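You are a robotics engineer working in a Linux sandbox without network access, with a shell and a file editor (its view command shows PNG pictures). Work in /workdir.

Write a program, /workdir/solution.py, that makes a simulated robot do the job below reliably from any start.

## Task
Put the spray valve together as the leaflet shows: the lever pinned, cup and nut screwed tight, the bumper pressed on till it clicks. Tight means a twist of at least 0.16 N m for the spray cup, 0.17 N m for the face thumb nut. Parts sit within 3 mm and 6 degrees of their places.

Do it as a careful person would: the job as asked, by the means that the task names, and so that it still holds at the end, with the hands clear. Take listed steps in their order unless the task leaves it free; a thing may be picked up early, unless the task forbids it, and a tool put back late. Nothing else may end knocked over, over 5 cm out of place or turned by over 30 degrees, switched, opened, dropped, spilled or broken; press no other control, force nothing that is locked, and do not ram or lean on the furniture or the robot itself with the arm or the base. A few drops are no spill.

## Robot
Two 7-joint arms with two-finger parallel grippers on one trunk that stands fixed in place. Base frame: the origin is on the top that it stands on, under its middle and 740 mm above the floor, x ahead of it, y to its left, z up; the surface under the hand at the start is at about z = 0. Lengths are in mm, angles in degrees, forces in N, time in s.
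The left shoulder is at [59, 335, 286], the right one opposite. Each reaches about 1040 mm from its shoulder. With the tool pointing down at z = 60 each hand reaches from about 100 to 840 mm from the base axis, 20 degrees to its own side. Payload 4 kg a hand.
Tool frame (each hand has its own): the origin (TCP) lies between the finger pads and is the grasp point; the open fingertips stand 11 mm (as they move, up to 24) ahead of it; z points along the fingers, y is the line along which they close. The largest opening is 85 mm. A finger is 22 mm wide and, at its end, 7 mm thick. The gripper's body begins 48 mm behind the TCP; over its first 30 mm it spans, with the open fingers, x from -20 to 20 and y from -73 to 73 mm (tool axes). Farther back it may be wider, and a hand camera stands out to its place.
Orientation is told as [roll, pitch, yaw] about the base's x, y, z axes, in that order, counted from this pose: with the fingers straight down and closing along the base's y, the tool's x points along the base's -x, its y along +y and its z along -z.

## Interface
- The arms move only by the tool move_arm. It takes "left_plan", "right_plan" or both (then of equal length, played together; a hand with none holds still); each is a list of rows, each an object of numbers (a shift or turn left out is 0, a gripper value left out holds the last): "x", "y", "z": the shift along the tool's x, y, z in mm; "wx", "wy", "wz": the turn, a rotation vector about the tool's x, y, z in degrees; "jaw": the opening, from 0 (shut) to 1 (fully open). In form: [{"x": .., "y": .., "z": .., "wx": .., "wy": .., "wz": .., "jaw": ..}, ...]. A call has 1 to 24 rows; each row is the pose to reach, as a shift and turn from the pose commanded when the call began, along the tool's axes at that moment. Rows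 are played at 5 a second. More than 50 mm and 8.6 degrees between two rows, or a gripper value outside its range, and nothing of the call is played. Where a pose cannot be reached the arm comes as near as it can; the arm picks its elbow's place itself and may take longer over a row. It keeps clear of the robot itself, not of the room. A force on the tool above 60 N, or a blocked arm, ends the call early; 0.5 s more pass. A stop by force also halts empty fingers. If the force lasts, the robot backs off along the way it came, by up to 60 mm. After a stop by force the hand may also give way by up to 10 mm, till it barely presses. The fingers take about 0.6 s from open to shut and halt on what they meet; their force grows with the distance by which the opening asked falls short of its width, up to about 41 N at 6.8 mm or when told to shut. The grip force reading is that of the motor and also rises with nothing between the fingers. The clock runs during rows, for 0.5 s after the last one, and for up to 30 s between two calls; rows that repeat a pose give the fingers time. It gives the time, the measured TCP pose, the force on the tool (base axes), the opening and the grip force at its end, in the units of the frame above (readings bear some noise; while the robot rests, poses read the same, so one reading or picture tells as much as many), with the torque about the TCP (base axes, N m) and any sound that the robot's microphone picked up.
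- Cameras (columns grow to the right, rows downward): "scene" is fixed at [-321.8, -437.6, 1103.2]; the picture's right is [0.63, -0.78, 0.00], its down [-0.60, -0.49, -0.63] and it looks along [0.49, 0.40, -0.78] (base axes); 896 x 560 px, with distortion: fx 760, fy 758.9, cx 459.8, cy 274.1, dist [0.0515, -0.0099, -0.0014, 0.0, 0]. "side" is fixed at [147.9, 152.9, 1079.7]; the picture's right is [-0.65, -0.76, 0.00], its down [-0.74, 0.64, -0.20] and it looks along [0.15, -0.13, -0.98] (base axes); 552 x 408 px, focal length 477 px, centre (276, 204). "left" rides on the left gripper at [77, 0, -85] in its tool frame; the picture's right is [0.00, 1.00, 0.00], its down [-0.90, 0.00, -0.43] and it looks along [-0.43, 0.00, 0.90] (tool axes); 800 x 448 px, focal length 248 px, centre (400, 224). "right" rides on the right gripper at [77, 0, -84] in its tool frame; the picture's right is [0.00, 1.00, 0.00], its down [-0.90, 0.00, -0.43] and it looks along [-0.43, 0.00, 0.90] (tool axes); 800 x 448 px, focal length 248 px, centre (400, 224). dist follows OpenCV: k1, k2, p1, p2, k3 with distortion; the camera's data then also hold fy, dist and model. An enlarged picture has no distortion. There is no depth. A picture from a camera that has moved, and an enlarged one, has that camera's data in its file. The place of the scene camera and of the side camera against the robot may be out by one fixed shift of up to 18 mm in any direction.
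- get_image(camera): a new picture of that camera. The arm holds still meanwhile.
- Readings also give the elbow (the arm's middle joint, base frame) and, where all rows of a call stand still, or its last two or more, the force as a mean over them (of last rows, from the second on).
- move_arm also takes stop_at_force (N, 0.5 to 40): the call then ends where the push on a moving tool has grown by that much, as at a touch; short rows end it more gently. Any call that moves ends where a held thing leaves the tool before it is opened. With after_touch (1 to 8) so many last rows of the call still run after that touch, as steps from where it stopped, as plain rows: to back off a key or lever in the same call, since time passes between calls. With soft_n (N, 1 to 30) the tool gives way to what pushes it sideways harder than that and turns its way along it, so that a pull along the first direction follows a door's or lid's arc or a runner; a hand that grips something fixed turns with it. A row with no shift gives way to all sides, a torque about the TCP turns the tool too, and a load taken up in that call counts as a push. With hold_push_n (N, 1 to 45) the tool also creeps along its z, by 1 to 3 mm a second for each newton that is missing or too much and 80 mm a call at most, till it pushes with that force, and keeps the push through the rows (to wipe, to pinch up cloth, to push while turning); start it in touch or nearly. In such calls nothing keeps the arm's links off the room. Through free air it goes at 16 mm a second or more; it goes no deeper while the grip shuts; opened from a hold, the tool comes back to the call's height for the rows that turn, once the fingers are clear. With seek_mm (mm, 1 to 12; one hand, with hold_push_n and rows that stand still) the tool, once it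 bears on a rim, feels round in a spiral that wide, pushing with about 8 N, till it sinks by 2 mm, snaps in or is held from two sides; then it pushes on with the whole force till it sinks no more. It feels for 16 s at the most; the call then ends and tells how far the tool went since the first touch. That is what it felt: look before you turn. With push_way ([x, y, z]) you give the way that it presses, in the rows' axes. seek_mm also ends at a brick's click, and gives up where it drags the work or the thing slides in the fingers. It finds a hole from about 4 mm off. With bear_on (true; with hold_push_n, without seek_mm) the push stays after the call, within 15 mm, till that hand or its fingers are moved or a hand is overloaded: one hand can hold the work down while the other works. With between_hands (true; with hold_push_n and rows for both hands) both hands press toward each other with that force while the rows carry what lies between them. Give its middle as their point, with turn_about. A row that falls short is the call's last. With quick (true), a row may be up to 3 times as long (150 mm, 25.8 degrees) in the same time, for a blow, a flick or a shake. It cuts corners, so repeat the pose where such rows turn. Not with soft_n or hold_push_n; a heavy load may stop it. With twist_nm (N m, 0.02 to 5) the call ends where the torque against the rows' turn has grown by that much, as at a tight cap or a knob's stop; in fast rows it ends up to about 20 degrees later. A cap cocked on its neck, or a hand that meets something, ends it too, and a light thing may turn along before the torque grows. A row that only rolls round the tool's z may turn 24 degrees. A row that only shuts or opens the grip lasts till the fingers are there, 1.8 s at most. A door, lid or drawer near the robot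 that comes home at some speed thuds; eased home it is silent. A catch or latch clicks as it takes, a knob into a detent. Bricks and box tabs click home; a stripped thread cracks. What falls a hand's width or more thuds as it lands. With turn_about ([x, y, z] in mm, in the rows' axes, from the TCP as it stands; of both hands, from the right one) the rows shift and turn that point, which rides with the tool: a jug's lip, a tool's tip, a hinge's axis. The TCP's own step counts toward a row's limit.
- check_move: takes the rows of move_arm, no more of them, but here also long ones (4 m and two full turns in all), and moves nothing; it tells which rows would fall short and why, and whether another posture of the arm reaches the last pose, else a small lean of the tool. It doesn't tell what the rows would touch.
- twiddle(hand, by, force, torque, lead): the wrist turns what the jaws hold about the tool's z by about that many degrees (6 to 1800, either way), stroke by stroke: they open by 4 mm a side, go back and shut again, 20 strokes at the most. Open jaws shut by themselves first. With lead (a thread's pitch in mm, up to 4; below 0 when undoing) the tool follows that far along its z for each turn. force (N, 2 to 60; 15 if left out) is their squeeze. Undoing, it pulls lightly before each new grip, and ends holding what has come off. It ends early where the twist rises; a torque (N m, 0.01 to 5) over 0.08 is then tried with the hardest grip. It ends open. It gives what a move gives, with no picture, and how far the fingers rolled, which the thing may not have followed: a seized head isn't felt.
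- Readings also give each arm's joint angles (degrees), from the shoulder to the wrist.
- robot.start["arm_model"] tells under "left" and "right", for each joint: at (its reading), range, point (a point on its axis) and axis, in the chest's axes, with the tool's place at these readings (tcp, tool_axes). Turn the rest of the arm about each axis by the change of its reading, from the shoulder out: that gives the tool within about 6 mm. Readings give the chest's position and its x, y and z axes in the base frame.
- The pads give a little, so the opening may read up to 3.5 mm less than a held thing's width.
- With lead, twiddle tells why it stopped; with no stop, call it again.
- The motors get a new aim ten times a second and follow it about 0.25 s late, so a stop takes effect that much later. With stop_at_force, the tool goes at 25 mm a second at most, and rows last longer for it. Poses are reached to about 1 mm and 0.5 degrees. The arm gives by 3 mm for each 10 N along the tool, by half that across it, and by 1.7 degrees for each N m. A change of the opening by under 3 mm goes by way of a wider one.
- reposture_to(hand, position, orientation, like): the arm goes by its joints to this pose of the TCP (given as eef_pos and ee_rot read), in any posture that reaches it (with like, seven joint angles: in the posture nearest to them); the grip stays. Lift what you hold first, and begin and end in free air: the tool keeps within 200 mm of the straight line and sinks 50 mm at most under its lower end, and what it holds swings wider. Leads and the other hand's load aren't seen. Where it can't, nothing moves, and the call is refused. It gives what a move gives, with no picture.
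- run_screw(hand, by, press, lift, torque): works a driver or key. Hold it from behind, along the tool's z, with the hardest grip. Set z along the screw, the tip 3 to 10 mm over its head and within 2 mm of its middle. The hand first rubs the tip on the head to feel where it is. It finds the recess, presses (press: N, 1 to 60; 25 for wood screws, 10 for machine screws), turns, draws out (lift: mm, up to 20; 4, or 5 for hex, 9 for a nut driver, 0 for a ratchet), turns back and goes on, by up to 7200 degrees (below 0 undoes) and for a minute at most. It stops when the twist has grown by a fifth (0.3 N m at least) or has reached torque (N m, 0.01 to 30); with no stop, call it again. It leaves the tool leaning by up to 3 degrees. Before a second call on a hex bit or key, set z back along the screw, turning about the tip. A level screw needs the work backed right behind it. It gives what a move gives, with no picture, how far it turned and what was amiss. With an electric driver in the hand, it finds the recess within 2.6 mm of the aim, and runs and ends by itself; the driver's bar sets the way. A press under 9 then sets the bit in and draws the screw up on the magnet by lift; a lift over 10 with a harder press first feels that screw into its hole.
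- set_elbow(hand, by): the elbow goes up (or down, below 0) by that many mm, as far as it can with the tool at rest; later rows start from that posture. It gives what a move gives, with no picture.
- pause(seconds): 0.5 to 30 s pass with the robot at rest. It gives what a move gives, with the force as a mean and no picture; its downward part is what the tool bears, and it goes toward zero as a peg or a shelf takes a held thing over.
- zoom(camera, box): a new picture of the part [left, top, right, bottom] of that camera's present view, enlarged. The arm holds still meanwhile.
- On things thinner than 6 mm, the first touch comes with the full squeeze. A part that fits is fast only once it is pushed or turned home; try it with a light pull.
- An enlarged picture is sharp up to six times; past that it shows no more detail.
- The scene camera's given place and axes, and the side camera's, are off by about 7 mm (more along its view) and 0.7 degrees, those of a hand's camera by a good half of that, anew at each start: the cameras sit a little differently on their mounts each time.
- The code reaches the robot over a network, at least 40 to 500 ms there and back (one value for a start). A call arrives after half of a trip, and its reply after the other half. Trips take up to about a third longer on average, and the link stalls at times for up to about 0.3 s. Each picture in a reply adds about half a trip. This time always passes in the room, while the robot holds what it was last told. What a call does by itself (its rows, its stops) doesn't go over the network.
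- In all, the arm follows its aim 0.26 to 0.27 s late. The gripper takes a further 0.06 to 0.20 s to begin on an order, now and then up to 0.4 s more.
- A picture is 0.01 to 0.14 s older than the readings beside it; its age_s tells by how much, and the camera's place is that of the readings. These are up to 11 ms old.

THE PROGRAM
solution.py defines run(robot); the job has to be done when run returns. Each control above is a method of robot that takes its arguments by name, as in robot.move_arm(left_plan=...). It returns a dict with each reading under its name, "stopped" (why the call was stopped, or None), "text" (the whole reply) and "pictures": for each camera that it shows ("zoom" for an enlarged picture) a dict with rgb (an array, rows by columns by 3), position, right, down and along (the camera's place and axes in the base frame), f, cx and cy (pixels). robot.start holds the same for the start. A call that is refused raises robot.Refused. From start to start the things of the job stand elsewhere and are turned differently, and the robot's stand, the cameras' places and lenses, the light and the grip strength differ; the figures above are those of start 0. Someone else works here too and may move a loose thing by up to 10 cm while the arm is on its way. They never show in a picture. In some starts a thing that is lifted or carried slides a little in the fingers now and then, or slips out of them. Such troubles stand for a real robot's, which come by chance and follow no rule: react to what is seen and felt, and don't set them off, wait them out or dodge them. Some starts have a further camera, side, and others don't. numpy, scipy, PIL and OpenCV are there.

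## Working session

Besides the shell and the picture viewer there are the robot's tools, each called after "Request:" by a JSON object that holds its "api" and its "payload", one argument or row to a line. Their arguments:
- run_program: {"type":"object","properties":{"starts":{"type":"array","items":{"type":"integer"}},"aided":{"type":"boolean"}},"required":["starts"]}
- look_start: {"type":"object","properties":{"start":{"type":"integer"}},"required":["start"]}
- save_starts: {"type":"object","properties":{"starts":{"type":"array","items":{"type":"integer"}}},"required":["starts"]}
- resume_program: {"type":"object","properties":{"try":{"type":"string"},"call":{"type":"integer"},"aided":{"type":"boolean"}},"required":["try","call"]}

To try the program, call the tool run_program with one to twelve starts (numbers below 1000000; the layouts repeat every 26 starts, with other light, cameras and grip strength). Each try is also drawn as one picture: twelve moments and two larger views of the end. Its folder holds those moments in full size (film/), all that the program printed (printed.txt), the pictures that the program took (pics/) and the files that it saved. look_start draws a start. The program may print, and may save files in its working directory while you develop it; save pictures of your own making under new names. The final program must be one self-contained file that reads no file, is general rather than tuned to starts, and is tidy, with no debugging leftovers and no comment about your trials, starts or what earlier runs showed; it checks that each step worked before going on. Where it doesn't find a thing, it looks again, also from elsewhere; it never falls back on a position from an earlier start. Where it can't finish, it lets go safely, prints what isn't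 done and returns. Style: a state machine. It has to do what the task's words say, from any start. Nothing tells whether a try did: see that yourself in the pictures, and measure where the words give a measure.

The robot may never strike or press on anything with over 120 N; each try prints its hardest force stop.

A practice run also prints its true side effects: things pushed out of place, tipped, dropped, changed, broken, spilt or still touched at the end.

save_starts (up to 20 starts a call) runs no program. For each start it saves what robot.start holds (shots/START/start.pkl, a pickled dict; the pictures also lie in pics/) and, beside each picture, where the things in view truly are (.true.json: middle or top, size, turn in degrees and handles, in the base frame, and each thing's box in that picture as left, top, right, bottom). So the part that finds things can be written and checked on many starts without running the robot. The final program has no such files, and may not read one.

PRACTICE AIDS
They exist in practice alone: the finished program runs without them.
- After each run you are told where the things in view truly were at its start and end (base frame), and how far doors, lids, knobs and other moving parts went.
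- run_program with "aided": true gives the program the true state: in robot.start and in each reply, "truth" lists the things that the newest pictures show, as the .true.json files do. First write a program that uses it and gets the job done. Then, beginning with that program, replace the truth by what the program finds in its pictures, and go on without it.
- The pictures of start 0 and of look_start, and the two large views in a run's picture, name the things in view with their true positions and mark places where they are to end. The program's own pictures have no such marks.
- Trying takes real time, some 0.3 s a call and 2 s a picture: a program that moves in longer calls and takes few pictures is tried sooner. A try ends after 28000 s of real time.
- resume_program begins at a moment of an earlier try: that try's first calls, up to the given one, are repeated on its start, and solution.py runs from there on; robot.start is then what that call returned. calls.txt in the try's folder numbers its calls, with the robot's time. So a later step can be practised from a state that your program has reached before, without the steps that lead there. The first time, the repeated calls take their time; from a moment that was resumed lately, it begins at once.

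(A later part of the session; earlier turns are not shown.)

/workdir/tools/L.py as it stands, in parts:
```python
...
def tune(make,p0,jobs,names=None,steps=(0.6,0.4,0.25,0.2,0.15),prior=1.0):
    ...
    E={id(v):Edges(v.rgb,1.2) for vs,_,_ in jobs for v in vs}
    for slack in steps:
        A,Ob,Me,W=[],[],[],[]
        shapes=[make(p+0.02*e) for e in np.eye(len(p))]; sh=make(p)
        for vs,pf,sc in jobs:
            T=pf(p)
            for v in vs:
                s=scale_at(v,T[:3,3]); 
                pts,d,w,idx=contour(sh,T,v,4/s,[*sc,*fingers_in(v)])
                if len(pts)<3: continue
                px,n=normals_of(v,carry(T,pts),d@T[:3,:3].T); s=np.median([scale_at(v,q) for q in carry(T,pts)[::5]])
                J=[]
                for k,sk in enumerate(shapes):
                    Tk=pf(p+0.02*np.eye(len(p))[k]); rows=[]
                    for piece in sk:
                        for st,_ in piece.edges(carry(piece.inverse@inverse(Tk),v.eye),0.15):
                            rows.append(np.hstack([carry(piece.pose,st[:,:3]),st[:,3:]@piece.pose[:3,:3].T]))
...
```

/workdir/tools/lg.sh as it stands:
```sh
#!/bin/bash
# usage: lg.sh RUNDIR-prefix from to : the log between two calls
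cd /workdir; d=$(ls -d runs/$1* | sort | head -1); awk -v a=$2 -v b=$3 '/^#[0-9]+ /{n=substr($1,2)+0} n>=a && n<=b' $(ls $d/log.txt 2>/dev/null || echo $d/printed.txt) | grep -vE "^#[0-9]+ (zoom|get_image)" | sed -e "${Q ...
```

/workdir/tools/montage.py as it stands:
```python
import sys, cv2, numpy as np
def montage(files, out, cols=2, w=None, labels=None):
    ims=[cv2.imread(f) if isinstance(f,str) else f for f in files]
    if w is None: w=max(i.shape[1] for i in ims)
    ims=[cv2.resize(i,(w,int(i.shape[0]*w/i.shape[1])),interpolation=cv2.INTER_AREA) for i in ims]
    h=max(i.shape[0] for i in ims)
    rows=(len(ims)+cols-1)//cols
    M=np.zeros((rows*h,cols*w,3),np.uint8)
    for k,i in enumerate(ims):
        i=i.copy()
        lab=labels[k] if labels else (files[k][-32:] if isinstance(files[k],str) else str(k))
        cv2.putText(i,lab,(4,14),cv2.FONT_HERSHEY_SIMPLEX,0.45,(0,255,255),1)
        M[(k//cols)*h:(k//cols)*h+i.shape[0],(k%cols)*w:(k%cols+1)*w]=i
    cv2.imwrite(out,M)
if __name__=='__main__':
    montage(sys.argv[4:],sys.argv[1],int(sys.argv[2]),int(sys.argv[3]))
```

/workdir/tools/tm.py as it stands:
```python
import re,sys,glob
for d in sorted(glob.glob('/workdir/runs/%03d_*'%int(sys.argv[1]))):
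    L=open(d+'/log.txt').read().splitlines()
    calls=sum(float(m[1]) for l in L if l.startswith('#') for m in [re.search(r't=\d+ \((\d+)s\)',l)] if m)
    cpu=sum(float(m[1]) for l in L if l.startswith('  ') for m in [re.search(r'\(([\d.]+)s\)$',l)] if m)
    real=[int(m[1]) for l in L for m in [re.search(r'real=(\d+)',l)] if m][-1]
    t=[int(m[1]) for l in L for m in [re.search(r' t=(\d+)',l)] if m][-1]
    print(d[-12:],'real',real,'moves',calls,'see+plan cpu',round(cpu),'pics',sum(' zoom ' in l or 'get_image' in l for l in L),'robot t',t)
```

Request:
{"api": "resume_program", "payload": {
  "try": "049_start7",
  "call": 60,
  "aided": true
}}

```text
start 7: the program ran to its end; ended at 282 s after 41 calls; force stops 0; side effects: none; picture: runs/051_start7/film.png
truly, at the start (base frame, mm): spray valve body middle [163.0, -68.0, 90.0], turned -123.0 degrees; hold-open ring middle [349.0, 277.0, 15.0], turned -85.0 degrees; valve cartridge middle [238.0, 150.0, 19.0], turned 5.0 degrees; squeeze lever middle [308.0, -279.0, 20.0], turned -90.0 degrees; pivot pin middle [236.0, 258.0, 18.0], turned -85.0 degrees; mesh strainer middle [257.0, 202.0, 11.0], turned 147.0 degrees; flow restrictor middle [379.0, 216.0, 9.0], turned 71.0 degrees; face gasket middle [330.0, -390.0, 15.0], turned -90.0 degrees; spray face middle [426.0, -172.0, 6.0], turned 100.0 degrees; spray cup middle [483.0, -407.0, 27.0], turned -53.0 degrees; face thumb nut middle [251.0, -448.0, 12.0], turned -176.0 degrees; rubber bumper middle [436.0, -54.0, 11.0], turned 16.0 degrees; grey parts tray middle [340.0, -335.0, 7.0], turned -90.0 degrees; spray valve leaflet middle [625.0, -40.0, 133.0], turned -90.0 degrees
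truly, at the end (base frame, mm): spray valve body middle [299.0, 1.0, 90.0], turned 0.0 degrees; hold-open ring middle [300.0, 1.0, 22.0], turned -59.0 degrees; valve cartridge middle [238.0, 150.0, 19.0], turned 5.0 degrees; squeeze lever middle [308.0, -279.0, 20.0], turned -90.0 degrees; pivot pin middle [236.0, 258.0, 18.0], turned -85.0 degrees; mesh strainer middle [257.0, 202.0, 11.0], turned 147.0 degrees; flow restrictor middle [379.0, 216.0, 9.0], turned 71.0 degrees; face gasket middle [330.0, -390.0, 15.0], turned -90.0 degrees; spray face middle [426.0, -172.0, 6.0], turned 100.0 degrees; spray cup middle [483.0, -407.0, 27.0], turned -53.0 degrees; face thumb nut middle [251.0, -448.0, 12.0], turned -176.0 degrees; rubber bumper middle [436.0, -54.0, 11.0], turned 16.0 degrees; grey parts tray middle [324.0, 215.0, 9.0], turned -85.0 degrees; spray valve leaflet middle [625.0, -40.0, 133.0], turned -90.0 degrees; red tape gun middle [248.0, 660.0, 29.0], turned 0.0 degrees; grey parts tray middle [340.0, -335.0, 7.0], turned -90.0 degrees
Not done: hold-open ring, valve cartridge, pivot pin, squeez
```

Request:
{"api": "run_program", "payload": {
  "starts": [2],
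  "aided": true
}}

```text
start 2: the program ran to its end; ended at 79 s after 35 calls; force stops 0; side effects: none; picture: runs/052_start2/film.png
truly, at the start (base frame, mm): spray valve body middle [215.0, 94.0, 90.0], turned -95.0 degrees; hold-open ring middle [320.0, 415.0, 15.0], turned -90.0 degrees; valve cartridge middle [199.0, 298.0, 19.0], turned 0.0 degrees; squeeze lever middle [258.0, -179.0, 20.0], turned -90.0 degrees; pivot pin middle [206.0, 405.0, 18.0], turned -90.0 degrees; mesh strainer middle [-5.0, 287.0, 7.0], turned 33.0 degrees; flow restrictor middle [363.0, 256.0, 9.0], turned -132.0 degrees; face gasket middle [280.0, -290.0, 15.0], turned -90.0 degrees; spray face middle [379.0, 20.0, 6.0], turned -76.0 degrees; spray cup middle [230.0, -68.0, 23.0], turned -164.0 degrees; face thumb nut middle [373.0, -346.0, 12.0], turned 147.0 degrees; rubber bumper middle [363.0, 159.0, 11.0], turned -113.0 degrees; spray valve leaflet middle [573.0, 47.0, 133.0], turned -90.0 degrees; grey parts tray middle [290.0, 355.0, 9.0], turned -90.0 degrees; grey parts tray middle [290.0, -235.0, 7.0], turned -90.0 degrees
truly, at the end (base frame, mm): spray valve body middle [215.0, 94.0, 90.0], turned -95.0 degrees; hold-open ring middle [320.0, 415.0, 15.0], turned -90.0 degrees; valve cartridge middle [199.0, 298.0, 19.0], turned 0.0 degrees; squeeze lever middle [258.0, -179.0, 20.0], turned -90.0 degrees; pivot pin middle [206.0, 405.0, 18.0], turned -90.0 degrees; mesh strainer middle [-5.0, 287.0, 7.0], turned 33.0 degrees; flow restrictor middle [363.0, 256.0, 9.0], turned -132.0 degrees; face gasket middle [280.0, -290.0, 15.0], turned -90.0 degrees; spray face middle [379.0, 20.0, 6.0], turned -76.0 degrees; spray cup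 middle [230.0, -68.0, 23.0], turned -164.0 degrees; face thumb nut middle [373.0, -346.0, 12.0], turned 147.0 degrees; rubber bumper middle [363.0, 159.0, 11.0], turned -113.0 degrees; spray valve leaflet middle [573.0, 47.0, 133.0], turned -90.0 degrees
Not done: hold-open ring, valve cartridge, pivot pin, squeez
```

```bash
cd /workdir; W=170 tools/lg.sh 051_start7 78 400 | head -50; W=170 tools/lg.sh 052_start2 0 400; sed -i 's/pts,d,w,idx=contour/pts,d,w=contour/' tools/L.py
```

```text
  SEE ring [77, 78] sp=[1,1,1,1,2,1] sup=0.53 merit=0.52 moved=[0.1,-0.1,1.6]/[1.5,0.7,-0.1] err=[1.1,0.3,-0.3] tilt=3
  SEE ring [77, 78] sp=[5,1,5,2,6,2] sup=0.64 merit=0.64 moved=[-0.1,-0.5,1.9]/[2.8,0.3,-0.2] err=[0.9,-0.1,0] tilt=3
#79 rp l  p=[358.5,490.3,376.1] r=[0,0,-180] F=[-0.2,0.7,0.4] w=54.9 t=233
#80 mv r1  p=[313.8,-38.5,231.2] r=[-4,44,-17] F=[0,0,-1.5] w=6.2 t=234
#81 mv r1  p=[312.6,-38.3,230.7] r=[-4,44,-17] F=[0.3,0.1,-0.5] w=6.2 t=236
#82 mv r1  p=[314.0,-37.5,231.0] r=[-4,44,-17] F=[-0.8,-1.0,-0.9] w=6.2 t=237
#83 mv r1  p=[313.0,-37.2,232.1] r=[-4,44,-17] F=[-0.6,-0.4,-0.6] w=6.2 t=238
#84 mv r24 sf5.0 p=[273.7,-40.9,90.1] r=[10,51,-42] F=[0,0,-0.2] w=6.2 t=245
#85 mv r8 sf5.0 p=[274.9,-32.4,43.8] r=[1,55,-53] F=[0.5,0.7,-0.5] w=6.2 t=248
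#86 mv r1  p=[274.9,-31.0,44.2] r=[1,55,-53] F=[0.1,0.9,-0.8] w=6.2 t=250
#87 mv r7 sf2.5 p=[273.9,-29.7,42.0] r=[1,55,-53] F=[0.8,-0.3,0.6] w=6.2 t=251 STOP: row 3 force
#88 mv r1  p=[275.4,-30.0,43.8] r=[1,55,-53] F=[-0.6,0.7,0.3] w=6.2 t=252
  SEE ring [89] sp=[8,8,0,0,0,0] sup=0.71 merit=0.71 moved=[0.1,0.2,0]/[0,0,0] err=[1.1,0,0] tilt=11
  SEE body [89] sp=[4,4,0,0,0,2] sup=0.41 merit=0.41 moved=[-0.3,-0.7,0]/[0,0,-0.4] err=[0.5,-0.7,0.5] tilt=0 dyaw=0.3
NOTE held [-0.6  -2.65 -0.  ]
#90 mv r1 sf4.0 p=[274.7,-33.3,43.7] r=[1,55,-53] F=[1.0,0.1,0.7] w=6.2 t=255
  SEE ring [91] sp=[8,8,0,0,0,0] sup=0.71 merit=0.71 moved=[0,0,0]/[0,0,0] err=[0.5,0.6,-0.3] tilt=11
  SEE body [91] sp=[4,4,0,0,0,2] sup=0.49 merit=0.49 moved=[1.1,-0.7,0]/[0,0,-0.4] err=[1.9,-0.7,0.5] tilt=0 dyaw=0.3
NOTE held [ 1.38  0.62 -0.  ]
#92 mv r1 sf4.0 p=[275.5,-32.0,43.5] r=[1,55,-53] F=[0,-0.5,-0.9] w=6.2 t=258
  SEE ring [93] sp=[8,8,0,0,0,0] sup=0.72 merit=0.72 moved=[0,-0.1,0]/[0,0,0] err=[0.4,0.6,-0.4] tilt=11
  SEE body [93] sp=[4,4,0,0,0,2] sup=0.48 merit=0.48 moved=[0.9,-0.7,0]/[0,0,-0.4] err=[1.7,-0.7,0.5] tilt=0 dyaw=0.3
NOTE held [ 0.35 -0.26 -0.  ]
#94 mv r2  p=[275.4,-32.1,43.5] r=[1,55,-53] F=[0,0,-0.1] w=12.1 t=261
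#95 mv r2 sf8.0 p=[286.9,-48.3,56.8] r=[1,55,-53] F=[-0.2,-0.4,1.6] w=12.1 t=263
#96 mv r5 sf8.0 p=[292.3,-126.0,103.1] r=[1,55,-53] F=[-0.2,0,0] w=12.1 t=267
STATE centre_ring hold-open ring call=96 t=267 real=113 ring[1,0,22]/0
#97 rp r  p=[316.5,-158.8,132.2] r=[1,55,-53] F=[0.5,0.2,0.2] w=12.1 t=269
#98 rp r  p=[299.0,1.2,274.6] r=[0,0,7] F=[-0.1,-1.2,0.3] w=12.1 t=272
  SEE ring [99] sp=[20,20,0,0,0,0] sup=0.56 merit=0.56 moved=[0.7,0.8,0]/[0,0,0] err=[0.5,0.8,-0.5] tilt=0
  SEE body [99] sp=[4,4,0,0,0,2] sup=0.63 merit=0.63 moved=[0.4,1.1,0]/[0,0,-0.5] err=[1.2,1.1,0] tilt=0 dyaw=0.2
#100 rp r  p=[298.8,0.7,274.3] r=[0,0,-143] F=[-0.1,-0.3,-0.3] w=12.1 t=282
  SEE ring [101] sp=[20,20,0,0,0,0] sup=0.83 merit=0.83 moved=[0.5,0,0]/[0,0,0] err=[0.3,0,-0.5] tilt=0
  SEE body [101] sp=[4,4,0,0,0,2] sup=0.74 merit=0.74 moved=[0.6,-0.9,0]/[0,0,-0.4] err=[1.4,-0.9,0] tilt=0 dyaw=0.3
NOTE ring [-0.34  0.24 -0.  ] [ 0.1  -0.96 -0.  ]
STATE insert_cartridge valve cartridge call=101 t=282 real=129 ring[1,0,22]/0
Not done: hold-open ring, valve cartridge, pivot pin, squeeze lever, mesh strainer, flow restrictor, spray cup, face gasket, spray face, face thumb nut, rubber bumper
MEM 224 MB
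STATE calibrate valve body call=0 t=0 real=0 
STATE survey valve body call=2 t=0 real=7 
#3 rp l  p=[300.4,229.7,469.8] r=[0,0,0] F=[0.6,0.2,0.2] w=84.9 t=6
#9 rp r  p=[300.8,-230.6,470.2] r=[0,0,0] F=[-0.1,0.3,0.2] w=85.0 t=11
  FIND mesh strainer 0.13 [186,295,11] truth ([-5.0, 287.0, 7.0], 0)
#19 rp r  p=[360.7,-491.2,375.6] r=[0,0,-180] F=[-0.2,0.8,-0.6] w=85.0 t=46
#20 rp l  p=[399.9,119.5,430.0] r=[0,0,180] F=[-1.3,0.5,-0.4] w=84.9 t=56
#26 rp l  p=[360.2,489.2,375.0] r=[0,0,-180] F=[0.5,0.5,-0.3] w=84.9 t=62
#27 rp r  p=[400.4,-120.5,430.3] r=[0,0,-180] F=[-0.7,0,0.2] w=85.0 t=66
#33 rp r  p=[359.7,-490.0,375.9] r=[0,0,-180] F=[0.1,0.2,0] w=85.0 t=74
#34 rp l  p=[400.2,119.3,430.3] r=[0,0,180] F=[-0.3,0.4,0.5] w=84.9 t=78
STATE stand_body valve body call=35 t=78 real=116 
Not done: hold-open ring, valve cartridge, pivot pin, squeeze lever, mesh strainer, flow restrictor, spray cup, face gasket, spray face, face thumb nut, rubber bumper
MEM 416 MB
```

Request:
{"api": "run_program", "payload": {
  "starts": [1,28,4,5,33,8,10,11],
  "aided": true
}}

```text
start 1: the program ran to its end; ended at 2259 s after 907 calls; force stops 0; side effects: none; picture: runs/053_start1/film.png
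truly, at the start (base frame, mm): spray valve body middle [236.0, -71.0, 90.0], turned 107.0 degrees; hold-open ring middle [341.0, 254.0, 15.0], turned -92.0 degrees; valve cartridge middle [217.0, 141.0, 19.0], turned -2.0 degrees; squeeze lever middle [308.0, -329.0, 20.0], turned -90.0 degrees; pivot pin middle [227.0, 248.0, 18.0], turned -92.0 degrees; mesh strainer middle [295.0, 397.0, 7.0], turned -78.0 degrees; flow restrictor middle [215.0, 309.0, 9.0], turned 96.0 degrees; face gasket middle [330.0, -440.0, 15.0], turned -90.0 degrees; spray face middle [196.0, -229.0, 6.0], turned 64.0 degrees; spray cup middle [460.0, -189.0, 23.0], turned 109.0 degrees; face thumb nut middle [476.0, -498.0, 12.0], turned 169.0 degrees; rubber bumper middle [420.0, -52.0, 11.0], turned 62.0 degrees; spray valve leaflet middle [625.0, -90.0, 133.0], turned -90.0 degrees; grey parts tray middle [309.0, 195.0, 9.0], turned -92.0 degrees; grey parts tray middle [340.0, -385.0, 7.0], turned -90.0 degrees
truly, at the end (base frame, mm): spray valve body middle [301.0, -34.0, 90.0], turned 2.0 degrees; hold-open ring middle [301.0, -32.0, 22.0], turned -55.0 degrees; valve cartridge middle [323.0, -33.0, 130.0], turned 133.0 degrees; squeeze lever middle [347.0, -32.0, 104.0], turned 2.0 degrees; pivot pin middle [339.0, -39.0, 158.0], turned 2.0 degrees; mesh strainer middle [301.0, -34.0, 163.0], turned -80.0 degrees; face gasket middle [313.0, 62.0, 15.0], turned 39.0 degrees; spray face middle [196.0, -229.0, 6.0], turned 64.0 degrees; spray cup middle [301.0, -34.0, 191.0], turned -165.0 degrees; face thumb nut middle [476.0, -498.0, 12.0], turned 169.0 degrees; rubber bumper middle [420.0, -52.0, 11.0], turned 62.0 degrees; red tape gun middle [248.0, 610.0, 29.0], turned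 0.0 degrees; grey parts tray middle [340.0, -385.0, 7.0], turned -90.0 degrees
truly, parts that move: brown carton right wall turns from 90 (shut) to 0 (open) degrees: 2 at the start, 2 to 2 on the way, 2 at the end; brown carton right top flap turns from 90 (shut) to 0 (open) degrees: -0 at the start, -0 to -0 on the way, -0 at the end
Not done: hold-open ring, face gasket, spray face, face thum

start 28: the program ran to its end; ended at 569 s after 257 calls; force stops 0; side effects: none; picture: runs/053_start28/film.png
truly, at the start (base frame, mm): spray valve body middle [215.0, 94.0, 90.0], turned -95.0 degrees; hold-open ring middle [320.0, 415.0, 15.0], turned -90.0 degrees; valve cartridge middle [199.0, 298.0, 19.0], turned 0.0 degrees; squeeze lever middle [258.0, -179.0, 20.0], turned -90.0 degrees; pivot pin middle [206.0, 405.0, 18.0], turned -90.0 degrees; mesh strainer middle [-5.0, 287.0, 7.0], turned 33.0 degrees; flow restrictor middle [363.0, 256.0, 9.0], turned -132.0 degrees; face gasket middle [280.0, -290.0, 15.0], turned -90.0 degrees; spray face middle [379.0, 20.0, 6.0], turned -76.0 degrees; spray cup middle [230.0, -68.0, 23.0], turned -164.0 degrees; face thumb nut middle [373.0, -346.0, 12.0], turned 147.0 degrees; rubber bumper middle [363.0, 159.0, 11.0], turned -113.0 degrees; spray valve leaflet middle [573.0, 47.0, 133.0], turned -90.0 degrees; grey parts tray middle [290.0, -235.0, 7.0], turned -90.0 degrees; grey parts tray middle [290.0, 355.0, 9.0], turned -90.0 degrees
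truly, at the end (base frame, mm): spray valve body middle [218.0, 139.0, 90.0], turned 0.0 degrees; hold-open ring middle [217.0, 139.0, 22.0], turned 124.0 degrees; valve cartridge middle [240.0, 139.0, 130.0], turned 101.0 degrees; squeeze lever middle [264.0, 139.0, 104.0], turned 0.0 degrees; pivot pin middle [256.0, 132.0, 158.0], turned 0.0 degrees; mesh strainer middle [-5.0, 287.0, 7.0], turned 33.0 degrees; flow restrictor middle [363.0, 256.0, 9.0], turned -132.0 degrees; face gasket middle [280.0, -290.0, 15.0], turned -90.0 degrees; spray face middle [379.0, 20.0, 6.0], turned -76.0 degrees; spray cup middle [230.0, -68.0, 23.0], turned -164.0 degrees; face thumb nut middle [373.0, -346.0, 12.0], turned 147.0 degrees; rubber bumper middle [363.0, 159.0, 11.0], turned -113.0 degrees; spray valve leaflet middle [573.0, 47.0, 133.0], turned -90.0 degrees; grey parts tray middle [290.0, 355.0, 9.0], turned -90.0 degrees; grey parts tray middle [290.0, -235.0, 7.0], turned -90.0 degrees
Not done: hold-open ring, mesh strainer, flow restrictor, sp

start 4: the program ran to its end; ended at 1306 s after 485 calls; force stops 0; side effects: none; picture: runs/053_start4/film.png
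truly, at the start (base frame, mm): spray valve body middle [308.0, 110.0, 90.0], turned -66.0 degrees; hold-open ring middle [337.0, 470.0, 15.0], turned -92.0 degrees; valve cartridge middle [212.0, 357.0, 19.0], turned -2.0 degrees; squeeze lever middle [308.0, -129.0, 20.0], turned -90.0 degrees; pivot pin middle [222.0, 464.0, 18.0], turned -92.0 degrees; mesh strainer middle [167.0, 433.0, 11.0], turned -127.0 degrees; flow restrictor middle [170.0, 123.0, 5.0], turned 36.0 degrees; face gasket middle [331.0, -240.0, 15.0], turned -90.0 degrees; spray face middle [279.0, -339.0, 6.0], turned 84.0 degrees; spray cup middle [155.0, -60.0, 24.0], turned -4.0 degrees; face thumb nut middle [426.0, -1.0, 8.0], turned 69.0 degrees; rubber bumper middle [443.0, 118.0, 11.0], turned 84.0 degrees; spray valve leaflet middle [625.0, 110.0, 133.0], turned -90.0 degrees; grey parts tray middle [341.0, -185.0, 7.0], turned -90.0 degrees; grey parts tray middle [305.0, 411.0, 9.0], turned -92.0 degrees
truly, at the end (base frame, mm): spray valve body middle [304.0, 137.0, 90.0], turned 5.0 degrees; hold-open ring middle [305.0, 137.0, 22.0], turned -53.0 degrees; valve cartridge middle [326.0, 139.0, 130.0], turned 143.0 degrees; squeeze lever middle [350.0, 141.0, 104.0], turned 5.0 degrees; pivot pin middle [342.0, 133.0, 158.0], turned 5.0 degrees; mesh strainer middle [304.0, 136.0, 163.0], turned -105.0 degrees; flow restrictor middle [304.0, 137.0, 175.0], turned -2.0 degrees; face gasket middle [303.0, 137.0, 190.0], turned -45.0 degrees; spray face middle [303.0, 137.0, 198.0], turned -143.0 degrees; spray cup middle [304.0, 137.0, 191.0], turned 100.0 degrees; face thumb nut middle [304.0, 137.0, 212.0], turned 26.0 degrees; rubber bumper middle [304.0, 137.0, 195.0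], turned 18.0 degrees; grey parts tray middle [305.0, 411.0, 9.0], turned -92.0 degrees
The spray valve is put together.

start 5: the program ran to its end; ended at 2554 s after 912 calls; force stops 0; side effects: none; picture: runs/053_start5/film.png
truly, at the start (base frame, mm): spray valve body middle [321.0, -44.0, 90.0], turned 142.0 degrees; hold-open ring middle [379.0, 359.0, 15.0], turned -79.0 degrees; valve cartridge middle [283.0, 221.0, 19.0], turned 11.0 degrees; squeeze lever middle [358.0, -279.0, 20.0], turned -90.0 degrees; pivot pin middle [269.0, 328.0, 18.0], turned -79.0 degrees; mesh strainer middle [360.0, 107.0, 7.0], turned 166.0 degrees; flow restrictor middle [537.0, 307.0, 5.0], turned -34.0 degrees; face gasket middle [380.0, -390.0, 15.0], turned -90.0 degrees; spray face middle [519.0, 11.0, 6.0], turned 60.0 degrees; spray cup middle [168.0, -311.0, 23.0], turned 23.0 degrees; face thumb nut middle [252.0, -180.0, 8.0], turned -84.0 degrees; rubber bumper middle [407.0, 260.0, 15.0], turned 21.0 degrees; spray valve leaflet middle [675.0, -40.0, 133.0], turned -90.0 degrees; grey parts tray middle [390.0, -335.0, 7.0], turned -90.0 degrees; grey parts tray middle [361.0, 295.0, 9.0], turned -79.0 degrees
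truly, at the end (base frame, mm): spray valve body middle [340.0, -1.0, 90.0], turned 0.0 degrees; hold-open ring middle [340.0, -2.0, 22.0], turned -127.0 degrees; valve cartridge middle [362.0, -1.0, 130.0], turned 144.0 degrees; squeeze lever middle [386.0, -1.0, 104.0], turned 0.0 degrees; pivot pin middle [378.0, -8.0, 158.0], turned 0.0 degrees; mesh strainer middle [340.0, -1.0, 163.0], turned 117.0 degrees; face gasket middle [340.0, -1.0, 190.0], turned 77.0 degrees; spray face middle [340.0, -1.0, 198.0], turned 98.0 degrees; spray cup middle [340.0, -1.0, 191.0], turned 85.0 degrees; face thumb nut middle [340.0, -1.0, 212.0], turned 147.0 degrees; rubber bumper middle [340.0, -1.0, 195.0], turned 1.0 degrees; red tape gun middle [298.0, 660.0, 29.0], turned 0.0 degrees; grey parts tray middle [390.0, -335.0, 7.0], turned -90.0 degrees; grey parts tray middle [359.0, 294.0, 9.0], turned -79.0 degrees
truly, parts that move: brown carton right wall turns from 90 (shut) to 0 (open) degrees: 2 at the start, 2 to 2 on the way, 2 at the end
The spray valve is put together.

start 33: the program ran to its end; ended at 1616 s after 569 calls; force stops 0; side effects: none; picture: runs/053_start33/film.png
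truly, at the start (base frame, mm): spray valve body middle [163.0, -68.0, 90.0], turned -123.0 degrees; hold-open ring middle [349.0, 277.0, 15.0], turned -85.0 degrees; valve cartridge middle [238.0, 150.0, 19.0], turned 5.0 degrees; squeeze lever middle [308.0, -279.0, 20.0], turned -90.0 degrees; pivot pin middle [236.0, 258.0, 18.0], turned -85.0 degrees; mesh strainer middle [257.0, 202.0, 11.0], turned 147.0 degrees; flow restrictor middle [379.0, 216.0, 9.0], turned 71.0 degrees; face gasket middle [330.0, -390.0, 15.0], turned -90.0 degrees; spray face middle [426.0, -172.0, 6.0], turned 100.0 degrees; spray cup middle [483.0, -407.0, 27.0], turned -53.0 degrees; face thumb nut middle [251.0, -448.0, 12.0], turned -176.0 degrees; rubber bumper middle [436.0, -54.0, 11.0], turned 16.0 degrees; spray valve leaflet middle [625.0, -40.0, 133.0], turned -90.0 degrees; grey parts tray middle [340.0, -335.0, 7.0], turned -90.0 degrees
truly, at the end (base frame, mm): spray valve body middle [297.0, 0.0, 90.0], turned 0.0 degrees; hold-open ring middle [297.0, -1.0, 22.0], turned -51.0 degrees; valve cartridge middle [320.0, 0.0, 130.0], turned 108.0 degrees; squeeze lever middle [344.0, 0.0, 104.0], turned 0.0 degrees; pivot pin middle [336.0, -7.0, 158.0], turned 0.0 degrees; mesh strainer middle [298.0, 0.0, 163.0], turned -180.0 degrees; flow restrictor middle [297.0, 0.0, 175.0], turned 75.0 degrees; face gasket middle [298.0, 1.0, 190.0], turned 16.0 degrees; spray face middle [298.0, 0.0, 198.0], turned 106.0 degrees; spray cup middle [297.0, 0.0, 191.0], turned -24.0 degrees; face thumb nut middle [297.0, 0.0, 212.0], turned -135.0 degrees; rubber bumper middle [297.0, 0.0, 195.0], turned 47.0 degrees; red tape gun middle [248.0, 660.0, 29.0], turned 0.0 degrees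; grey parts tray middle [340.0, -335.0, 7.0], turned -90.0 degrees
The spray valve is put together.

start 8: the program ran to its end; ended at 2639 s after 1020 calls; force stops 0; side effects: none; picture: runs/053_start8/film.png
truly, at the start (base frame, mm): spray valve body middle [495.0, 14.0, 90.0], turned -95.0 degrees; hold-open ring middle [420.0, 315.0, 15.0], turned -90.0 degrees; valve cartridge middle [299.0, 198.0, 19.0], turned 0.0 degrees; squeeze lever middle [358.0, -306.0, 20.0], turned -91.0 degrees; pivot pin middle [306.0, 305.0, 18.0], turned -90.0 degrees; mesh strainer middle [196.0, 165.0, 7.0], turned -151.0 degrees; flow restrictor middle [522.0, 298.0, 9.0], turned -98.0 degrees; face gasket middle [379.0, -416.0, 15.0], turned -91.0 degrees; spray face middle [526.0, -184.0, 6.0], turned -10.0 degrees; spray cup middle [291.0, -170.0, 23.0], turned -19.0 degrees; face thumb nut middle [352.0, -100.0, 8.0], turned 0.0 degrees; rubber bumper middle [302.0, -4.0, 11.0], turned 23.0 degrees; grey parts tray middle [390.0, 255.0, 9.0], turned -90.0 degrees; spray valve leaflet middle [675.0, -40.0, 133.0], turned -90.0 degrees; grey parts tray middle [389.0, -362.0, 7.0], turned -91.0 degrees
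truly, at the end (base frame, mm): spray valve body middle [359.0, 34.0, 90.0], turned 0.0 degrees; hold-open ring middle [358.0, 34.0, 22.0], turned -55.0 degrees; valve cartridge middle [381.0, 34.0, 130.0], turned 127.0 degrees; squeeze lever middle [405.0, 34.0, 104.0], turned 0.0 degrees; pivot pin middle [397.0, 27.0, 158.0], turned 0.0 degrees; mesh strainer middle [359.0, 34.0, 163.0], turned 180.0 degrees; face gasket middle [368.0, 33.0, 199.0], turned 119.0 degrees; spray face middle [526.0, -184.0, 6.0], turned -10.0 degrees; spray cup middle [359.0, 34.0, 191.0], turned 146.0 degrees; face thumb nut middle [352.0, -100.0, 8.0], turned 0.0 degrees; rubber bumper middle [185.0, -90.0, 11.0], turned -7.0 degrees; red tape gun middle [298.0, 660.0, 29.0], turned 0.0 degrees; grey parts tray middle [389.0, -361.0, 7.0], turned -91.0 degrees; grey parts tray middle [390.0, 255.0, 9.0], turned -90.0 degrees
Not done: hold-open ring, face gasket, spray face, face thum

start 10: the program ran to its end; ended at 1441 s after 549 calls; force stops 0; side effects: none; picture: runs/053_start10/film.png
truly, at the start (base frame, mm): spray valve body middle [397.0, 96.0, 90.0], turned -173.0 degrees; hold-open ring middle [333.0, 455.0, 15.0], turned -89.0 degrees; valve cartridge middle [214.0, 336.0, 19.0], turned 1.0 degrees; squeeze lever middle [307.0, -129.0, 20.0], turned -90.0 degrees; pivot pin middle [219.0, 444.0, 18.0], turned -89.0 degrees; mesh strainer middle [218.0, 282.0, 11.0], turned 120.0 degrees; flow restrictor middle [190.0, 191.0, 5.0], turned -125.0 degrees; face gasket middle [330.0, -240.0, 15.0], turned -90.0 degrees; spray face middle [310.0, -359.0, 6.0], turned 57.0 degrees; spray cup middle [247.0, -212.0, 27.0], turned -105.0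 degrees; face thumb nut middle [144.0, 116.0, 8.0], turned -3.0 degrees; rubber bumper middle [438.0, 318.0, 15.0], turned -93.0 degrees; spray valve leaflet middle [604.0, 192.0, 133.0], turned -91.0 degrees; grey parts tray middle [340.0, -185.0, 7.0], turned -90.0 degrees; grey parts tray middle [304.0, 395.0, 9.0], turned -89.0 degrees
truly, at the end (base frame, mm): spray valve body middle [341.0, 60.0, 90.0], turned -1.0 degrees; hold-open ring middle [341.0, 61.0, 22.0], turned -56.0 degrees; valve cartridge middle [363.0, 59.0, 130.0], turned 125.0 degrees; squeeze lever middle [387.0, 59.0, 104.0], turned -1.0 degrees; pivot pin middle [379.0, 53.0, 158.0], turned -1.0 degrees; face gasket middle [341.0, 60.0, 190.0], turned -172.0 degrees; spray face middle [340.0, 60.0, 198.0], turned 71.0 degrees; spray cup middle [341.0, 60.0, 191.0], turned 114.0 degrees; face thumb nut middle [341.0, 60.0, 212.0], turned -123.0 degrees; rubber bumper middle [341.0, 60.0, 195.0], turned -64.0 degrees; grey parts tray middle [304.0, 395.0, 9.0], turned -89.0 degrees
The spray valve is put together.

start 11: the program ran to its end; ended at 1705 s after 520 calls; force stops 0; side effects: none; picture: runs/053_start11/film.png
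truly, at the start (base frame, mm): spray valve body middle [309.0, 59.0, 90.0], turned 101.0 degrees; hold-open ring middle [420.0, 415.0, 15.0], turned -90.0 degrees; valve cartridge middle [299.0, 298.0, 19.0], turned 0.0 degrees; squeeze lever middle [361.0, -161.0, 20.0], turned -90.0 degrees; pivot pin middle [306.0, 405.0, 18.0], turned -90.0 degrees; mesh strainer middle [291.0, 237.0, 11.0], turned -147.0 degrees; flow restrictor middle [108.0, 220.0, 5.0], turned 71.0 degrees; face gasket middle [384.0, -272.0, 15.0], turned -90.0 degrees; spray face middle [532.0, -235.0, 10.0], turned -40.0 degrees; spray cup middle [208.0, -95.0, 24.0], turned -167.0 degrees; face thumb nut middle [456.0, -142.0, 12.0], turned 71.0 degrees; rubber bumper middle [502.0, 79.0, 11.0], turned 115.0 degrees; grey parts tray middle [390.0, 355.0, 9.0], turned -90.0 degrees; spray valve leaflet middle [675.0, 60.0, 133.0], turned -90.0 degrees; grey parts tray middle [394.0, -217.0, 7.0], turned -90.0 degrees
truly, at the end (base frame, mm): spray valve body middle [339.0, 37.0, 90.0], turned 0.0 degrees; hold-open ring middle [339.0, 36.0, 22.0], turned -124.0 degrees; valve cartridge middle [362.0, 37.0, 130.0], turned -138.0 degrees; squeeze lever middle [386.0, 37.0, 104.0], turned 0.0 degrees; pivot pin middle [378.0, 30.0, 158.0], turned 0.0 degrees; mesh strainer middle [340.0, 37.0, 163.0], turned -149.0 degrees; flow restrictor middle [340.0, 36.0, 175.0], turned 57.0 degrees; face gasket middle [340.0, 37.0, 190.0], turned -134.0 degrees; spray face middle [339.0, 36.0, 198.0], turned -76.0 degrees; spray cup middle [339.0, 37.0, 191.0], turned 72.0 degrees; face thumb nut middle [339.0, 37.0, 212.0], turned 113.0 degrees; rubber bumper middle [339.0, 37.0, 195.0], turned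 115.0 degrees; grey parts tray middle [390.0, 355.0, 9.0], turned -90.0 degrees; red tape gun middle [298.0, 760.0, 29.0], turned 0.0 degrees
The spray valve is put together.
```

```bash
cd /workdir; python tools/tm.py 53; awk 'NR%12==1' tmp/mon.txt | head -30 | paste -sd'|'; pkill -f mon.sh; for d in runs/053_*; do echo "== $d"; awk '/^#[0-9]+ /{n=$1} /^In /{print n, $0} /^Not done|^The spray|^MEM|^Trace|Error/{print substr($0,1,60)}' $d/log.txt | cut -c1-110; done
```

```text
s/053_start1 real 3281 moves 1857.0 see+plan cpu 169 pics 472 robot t 2259
/053_start10 real 2221 moves 1556.0 see+plan cpu 164 pics 180 robot t 1441
/053_start11 real 2487 moves 1740.0 see+plan cpu 182 pics 162 robot t 1704
/053_start28 real 961 moves 550.0 see+plan cpu 85 pics 83 robot t 569
/053_start33 real 2521 moves 1750.0 see+plan cpu 205 pics 166 robot t 1616
s/053_start4 real 2097 moves 1477.0 see+plan cpu 191 pics 137 robot t 1306
s/053_start5 real 4122 moves 2919.0 see+plan cpu 309 pics 280 robot t 2554
s/053_start8 real 3856 moves 2232.0 see+plan cpu 177 pics 545 robot t 2638

== runs/053_start1
#20 In stand_body: the valve body is not seen where it should be
#280 In check_seat: the mesh strainer is not seen where it should be
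#470 In drop_in: the face gasket has left the fingers
#521 In drop_in: the face gasket is not seen where it should be
#556 In drop_in: the face gasket is not seen where it should be
#606 In drop_in: the face gasket is not seen where it should be
#689 In drop_in: the face gasket is not seen where it should be
#768 In check_seat: the face gasket is not seen where it should be
#846 In drop_in: the face gasket is not seen where it should be
#900 In drop_in: the face gasket is not seen where it should be
Not done: hold-open ring, face gasket, spray face, face thum
MEM 437 MB
== runs/053_start10
#353 In drop_in: the face gasket has left the fingers
The spray valve is put together.
MEM 414 MB
== runs/053_start11
#20 In stand_body: the valve body is not seen where it should be
#311 In tighten: the left hand met something on its way
#336 In tighten: the spray cup does not get tight
The spray valve is put together.
MEM 428 MB
== runs/053_start28
#247 In drop_in: the right hand finds no way to its goal
#251 In recover: the right hand finds no way to its goal
#251 In recover: the right hand finds no way to its goal
#251 In recover: the right hand finds no way to its goal
#251 In recover: the right hand finds no way to its goal
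#251 In recover: the right hand finds no way to its goal
#251 In recover: the right hand finds no way to its goal
#251 In recover: the right hand finds no way to its goal
#251 In finish: the right hand finds no way to its goal
#251 In finish: the right hand finds no way to its goal
#251 In finish: the right hand finds no way to its goal
Not done: hold-open ring, mesh strainer, flow restrictor, sp
MEM 416 MB
== runs/053_start33
#37 In stand_body: the valve body is not seen where it should be
#356 In start_thread: the left hand finds no way to its goal
The spray valve is put together.
MEM 424 MB
== runs/053_start4
#307 In tighten: the left hand met something on its way
The spray valve is put together.
MEM 425 MB
== runs/053_start5
#115 In centre_ring: the ring lay 2.1 mm off
#220 In pin_lever: the lever does not go between the hinge's ears
#291 In pin_lever: the pivot pin has come to lie badly in the fingers
#352 In pin_lever: the pivot pin has come to lie badly in the fingers
#416 In pin_lever: the pivot pin has come to lie badly in the fingers
#476 In pin_lever: the pivot pin has come to lie badly in the fingers
#669 In tighten: the left hand met something on its way
#715 In drop_in: the fingers did not get hold of the face gasket
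#805 In start_thread: the face thumb nut has left the fingers
The spray valve is put together.
MEM 434 MB
== runs/053_start8
#303 In check_seat: the mesh strainer is not seen where it should be
#431 In start_thread: the fingers have met something at the spray cup
#517 In check_seat: the face gasket is not seen where it should be
#589 In check_seat: the face gasket is not seen where it should be
#660 In check_seat: the face gasket is not seen where it should be
#731 In check_seat: the face gasket is not seen where it should be
#802 In check_seat: the face gasket is not seen where it should be
#873 In check_seat: the face gasket is not seen where it should be
#945 In check_seat: the face gasket is not seen where it should be
#1017 In check_seat: the face gasket is not seen where it should be
Not done: hold-open ring, face gasket, spray face, face thum
MEM 431 MBawk: fatal: cannot open file `tmp/mon.txt' for reading: No such file or directory
```

```bash
cd /workdir; for a in "053_start1 440 472" "053_start8 484 518" ; do set -- $a; echo == $1; W=175 tools/lg.sh $1 $2 $3; done
```

```text
== 053_start1
#440 mv r1 sf6.0 p=[300.1,-33.1,199.7] r=[0,0,62] F=[0.4,-0.6,-0.5] w=67.8 t=1045
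#441 mv r1  p=[300.0,-34.6,199.2] r=[0,0,62] F=[-0.6,-0.4,0.7] w=67.8 t=1046
#442 mv r1  p=[300.9,-33.8,199.6] r=[0,0,62] F=[-0.1,-0.2,-0.5] w=67.8 t=1047
#443 mv r1  p=[300.2,-34.7,199.4] r=[0,0,62] F=[-0.2,0.2,-0.1] w=67.8 t=1048
#444 twiddle r by=1440 lead=1.35 torque=0.25 p=[300.7,-33.7,196.8] r=[0,0,2] F=[-0.5,-0.3,0.2] w=66.7 t=1114
    TEXT: fingers rolled: 780.0 | strokes: 5
#445 mv r1  p=[300.7,-33.7,196.8] r=[0,0,2] F=[-1.1,-0.3,0.2] w=67.1 t=1115
#446 mv r1 sf6.0 p=[299.2,-35.1,199.7] r=[0,0,2] F=[0.1,-0.6,0.3] w=67.1 t=1116
#447 mv r1  p=[301.4,-33.4,199.9] r=[0,0,2] F=[-0.5,1.1,-0.7] w=67.1 t=1117
#448 mv r1  p=[300.3,-33.8,199.0] r=[0,0,2] F=[0,-0.2,-0.5] w=67.1 t=1118
#449 mv r1  p=[299.7,-33.4,199.9] r=[0,0,2] F=[-0.7,-0.4,0.3] w=67.1 t=1119
#450 twiddle r by=1440 lead=1.35 torque=0.25 p=[300.6,-33.7,198.8] r=[0,0,158] F=[0.2,0.4,-0.2] w=67.6 t=1156 STOP: the twist at the wrist rose to the torque asked for
    TEXT: fingers rolled: 192.0 | strokes: 4
#451 mv r1  p=[300.6,-33.7,198.8] r=[0,0,158] F=[0.5,-0.3,-0.3] w=67.6 t=1156
#452 mv r3 sf8.0 p=[300.8,-35.1,252.6] r=[0,0,158] F=[-0.9,0.5,0.1] w=67.6 t=1160
STATE check_seat spray cup call=452 t=1160 real=1796 rest[-1,1,175]/0 cup[0,0,191]/0
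#453 rp r  p=[239.6,-10.0,309.7] r=[0,0,158] F=[-0.6,-0.2,0.4] w=67.6 t=1161
#455 rp r  p=[300.7,-34.2,274.6] r=[0,0,158] F=[-0.5,0,-0.4] w=67.6 t=1164
  SEE cup [454, 456] sp=[4,4,2,0,0,0] sup=0.68 merit=0.67 moved=[0,0.3,-0.3]/[0,0,0] err=[-0.8,1.2,-0.4] tilt=0
  SEE cup [454, 456] sp=[1,1,4,0,0,0] sup=0.70 merit=0.70 moved=[0,0,-1.0]/[0,0,0] err=[-0.8,1.2,-0.4] tilt=0
NOTE cup 0 -0.3
STATE drop_in face gasket call=456 t=1164 real=1808 rest[-1,1,175]/0 cup[0,0,191]/0
  PLAN face gasket right cost=35 cam=170 open=55 tcp=[331.0,-438.6,37.3]
#457 rp r  p=[395.3,-450.9,107.3] r=[0,0,-10] F=[-0.3,0.1,-0.1] w=67.6 t=1177
#458 mv r1  p=[395.4,-450.7,107.4] r=[0,0,-10] F=[0.2,0.5,0.4] w=54.6 t=1178
#460 rp r  p=[331.6,-439.4,72.3] r=[0,0,-10] F=[-0.1,-1.2,0.2] w=54.6 t=1181
  SEE gasket [459, 461] sp=[6,6,4,0,0,0] sup=0.87 merit=0.85 moved=[-0.8,-0.3,-0.2]/[0,0,0] err=[0.2,1.1,-0.5] tilt=0
  SEE gasket [459, 461] sp=[2,2,0,0,0,0] sup=0.86 merit=0.84 moved=[0,0,0]/[0,0,0] err=[0.2,1.1,-0.4] tilt=0
  PLAN face gasket right cost=23 cam=170 open=55 tcp=[330.1,-438.9,37.3]
#462 mv r6 sf4.0 p=[331.3,-439.9,44.9] r=[0,0,-10] F=[0.5,-0.1,0.5] w=54.6 t=1188
#463 mv r1  p=[330.2,-439.2,45.2] r=[0,0,-10] F=[0.3,-0.6,-0.3] w=54.6 t=1189
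#464 mv r6 sf4.0 p=[330.4,-439.3,39.6] r=[0,0,-10] F=[-0.6,-0.8,-0.8] w=54.6 t=1191
  SEE gasket [465] sp=[2,2,0,0,0,0] sup=0.80 merit=0.79 moved=[-0.3,-0.3,0]/[0,0,0] err=[-0.2,0.8,-0.4] tilt=0
#466 mv r1  p=[330.6,-439.0,40.4] r=[0,0,-10] F=[-0.7,1.2,3.7] w=37.3 t=1194
#467 mv r2 sf8.0 p=[328.7,-438.8,74.8] r=[0,0,-10] F=[-0.3,-0.5,-0.1] w=37.3 t=1196
#468 rp r  p=[284.6,-8.0,318.4] r=[0,0,122] F=[-0.2,-0.5,0.1] w=37.3 t=1200
#469 rp r  p=[284.5,-8.6,267.7] r=[0,0,122] F=[-0.4,0.6,-0.2] w=37.3 t=1201
#470 rp l  p=[294.1,161.3,287.2] r=[-22,0,0] F=[-0.1,0.3,0.6] w=22.4 t=1209 STOP: stopped (right hand): the held thing left the tool
    TEXT: heard: thud
In drop_in: the face gasket has left the fingers
STATE recover face gasket call=470 t=1209 real=1856 rest[-1,1,175]/0 cup[0,0,191]/0
#471 rp r  p=[360.3,-490.6,375.7] r=[0,0,180] F=[-1.0,-0.1,0.2] w=28.7 t=1217
#472 rp l  p=[359.6,490.8,375.2] r=[0,0,-180] F=[-0.6,-0.2,0.4] w=22.4 t=1224
STATE survey face gasket call=472 t=1224 real=1865 rest[-1,1,175]/0 cup[0,0,191]/0
== 053_start8
#484 rp l  p=[359.0,34.5,274.0] r=[0,0,96] F=[-0.1,0.4,-0.5] w=68.2 t=1260
  SEE cup [483, 485] sp=[4,4,2,0,0,0] sup=0.63 merit=0.62 moved=[-0.2,0,-0.2]/[0,0,0] err=[0.1,0.3,-0.4] tilt=0
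  SEE cup [483, 485] sp=[1,1,4,0,0,0] sup=0.65 merit=0.65 moved=[0,0,-1.0]/[0,0,0] err=[0.1,0.4,-0.4] tilt=0
NOTE cup 0 -0.2
STATE drop_in face gasket call=485 t=1260 real=1897 rest[0,0,175]/0 cup[0,0,191]/0
  PLAN face gasket right cost=23 cam=-0 open=55 tcp=[380.3,-415.3,37.3]
#486 rp l  p=[359.3,490.7,375.9] r=[0,0,-180] F=[-1.0,0,0.1] w=68.2 t=1270
#487 rp r  p=[314.6,-416.7,107.0] r=[0,0,-180] F=[0.6,-0.5,-0.9] w=21.9 t=1274
#488 mv r1  p=[314.4,-416.7,106.9] r=[0,0,180] F=[0.3,0.1,0.1] w=54.7 t=1276
#490 rp r  p=[379.3,-416.1,72.0] r=[0,0,180] F=[-0.6,-0.5,0.1] w=54.7 t=1278
  SEE gasket [489, 491] sp=[6,6,4,0,0,0] sup=0.66 merit=0.65 moved=[-1.2,-0.4,-0.8]/[0,0,0] err=[0.1,0.3,-1.1] tilt=0
  SEE gasket [489, 491] sp=[2,2,0,0,0,0] sup=0.56 merit=0.54 moved=[0.1,0.1,0]/[0,0,0] err=[0.2,0.4,-0.4] tilt=0
  PLAN face gasket right cost=15 cam=-0 open=55 tcp=[379.1,-415.6,37.3]
#492 mv r6 sf4.0 p=[378.1,-415.9,45.9] r=[0,0,180] F=[-0.5,-0.4,0.1] w=54.7 t=1284
#493 mv r6 sf4.0 p=[377.6,-415.6,36.5] r=[0,0,180] F=[-0.2,1.1,-0.8] w=54.7 t=1286
  SEE gasket [494] sp=[2,2,0,0,0,0] sup=0.68 merit=0.66 moved=[0.4,-0.4,0]/[0,0,0] err=[0.6,0.1,-0.4] tilt=0
#495 mv r1  p=[377.9,-415.7,36.7] r=[0,0,180] F=[0.2,0.6,0.5] w=40.6 t=1289
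#496 mv r2 sf8.0 p=[377.2,-416.2,72.4] r=[0,0,180] F=[1.2,0.2,0.7] w=40.6 t=1291
#497 rp r  p=[384.3,49.2,304.6] r=[0,0,30] F=[0.5,0.7,0.8] w=40.6 t=1298
#498 rp r  p=[384.2,49.3,264.5] r=[0,0,30] F=[-0.1,0.6,0.5] w=40.6 t=1299
#499 rp l  p=[485.9,185.6,286.9] r=[22,0,140] F=[0.4,0.1,0.2] w=68.2 t=1303
  SEE cup [500, 501] sp=[4,4,2,0,0,0] sup=0.46 merit=0.42 moved=[0.7,0.3,0.1]/[0,0,0] err=[0.8,0.6,0] tilt=0
  SEE gasket [502, 503] sp=[1,1,1,1,2,1] sup=0.28 merit=0.21 moved=[0.5,0.5,0.2]/[0.8,-0.5,0] err=[1.1,0.9,-1.8] tilt=6
  SEE gasket [502, 503] sp=[5,1,5,2,6,2] sup=0.48 merit=0.46 moved=[-0.5,-0.2,2.1]/[4.9,0,-0.1] err=[0.1,0.2,0.1] tilt=6
#504 rp l  p=[361.1,489.5,376.0] r=[0,0,180] F=[0.1,-0.6,0] w=68.2 t=1317
#505 mv r3  p=[360.4,33.5,253.4] r=[5,0,30] F=[-0.4,0.9,1.6] w=40.6 t=1319
#506 mv r6 sf3.0 p=[360.6,32.7,222.1] r=[5,0,30] F=[0.4,-0.3,0.1] w=40.6 t=1321
#507 mv r1  p=[361.1,33.6,221.9] r=[5,0,30] F=[0.2,-0.5,0] w=40.6 t=1322
#508 mv r1  p=[361.1,33.6,221.9] r=[5,0,30] F=[0.4,-0.1,-0.4] w=40.6 t=1323
#509 mv r1  p=[360.8,33.7,220.8] r=[5,0,30] F=[0.2,0.3,-0.2] w=40.6 t=1324
#510 mv r10 sf3.0 p=[360.5,33.7,220.3] r=[5,0,30] F=[-0.7,-0.1,0.6] w=40.6 t=1326 STOP: row 4 force
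#511 mv r5 hold_push=6.0 push_way=[0,-0.1,1.0] seek_mm=3.0 p=[369.5,32.8,218.1] r=[5,0,30] F=[-1.3,1.0,5.6] w=40.6 t=1344
    TEXT: the right tool went since the first touch: [8.8, -0.8, -1.8]
#512 mv r2  p=[369.8,32.5,218.1] r=[5,0,30] F=[0.2,-0.9,-0.2] w=48.0 t=1346
#513 mv r4 sf8.0 p=[359.7,32.3,282.0] r=[4,0,30] F=[0.3,0,-0.5] w=48.0 t=1349
STATE check_seat face gasket call=513 t=1349 real=2003 cup[0,0,191]/0 gask[9,-1,199]/0
#514 rp r  p=[414.9,66.8,292.7] r=[0,0,30] F=[0.1,0.3,0.1] w=48.0 t=1351
#516 rp r  p=[358.9,33.9,257.0] r=[0,0,30] F=[0.2,0.1,-0.3] w=48.0 t=1354
  SEE cup [515, 517] sp=[4,4,2,0,0,0] sup=0.46 merit=0.37 moved=[0.1,0.1,-0.1]/[0,0,0] err=[0.9,0.8,-0.3] tilt=0
  SEE gasket [515, 517] sp=[1,1,4,0,0,0] sup=0.19 merit=0.00 moved=[-0.4,0.2,3.7]/[0,0,0] err=[-8.4,1.9,-5.2] tilt=0
In check_seat: the face gasket is not seen where it should be
STATE recover face gasket call=517 t=1354 real=2015 rest[0,0,175]/0 cup[0,0,191]/0
#518 rp r  p=[358.7,33.6,299.9] r=[0,0,30] F=[0.3,0.6,-0.1] w=48.0 t=1361
```

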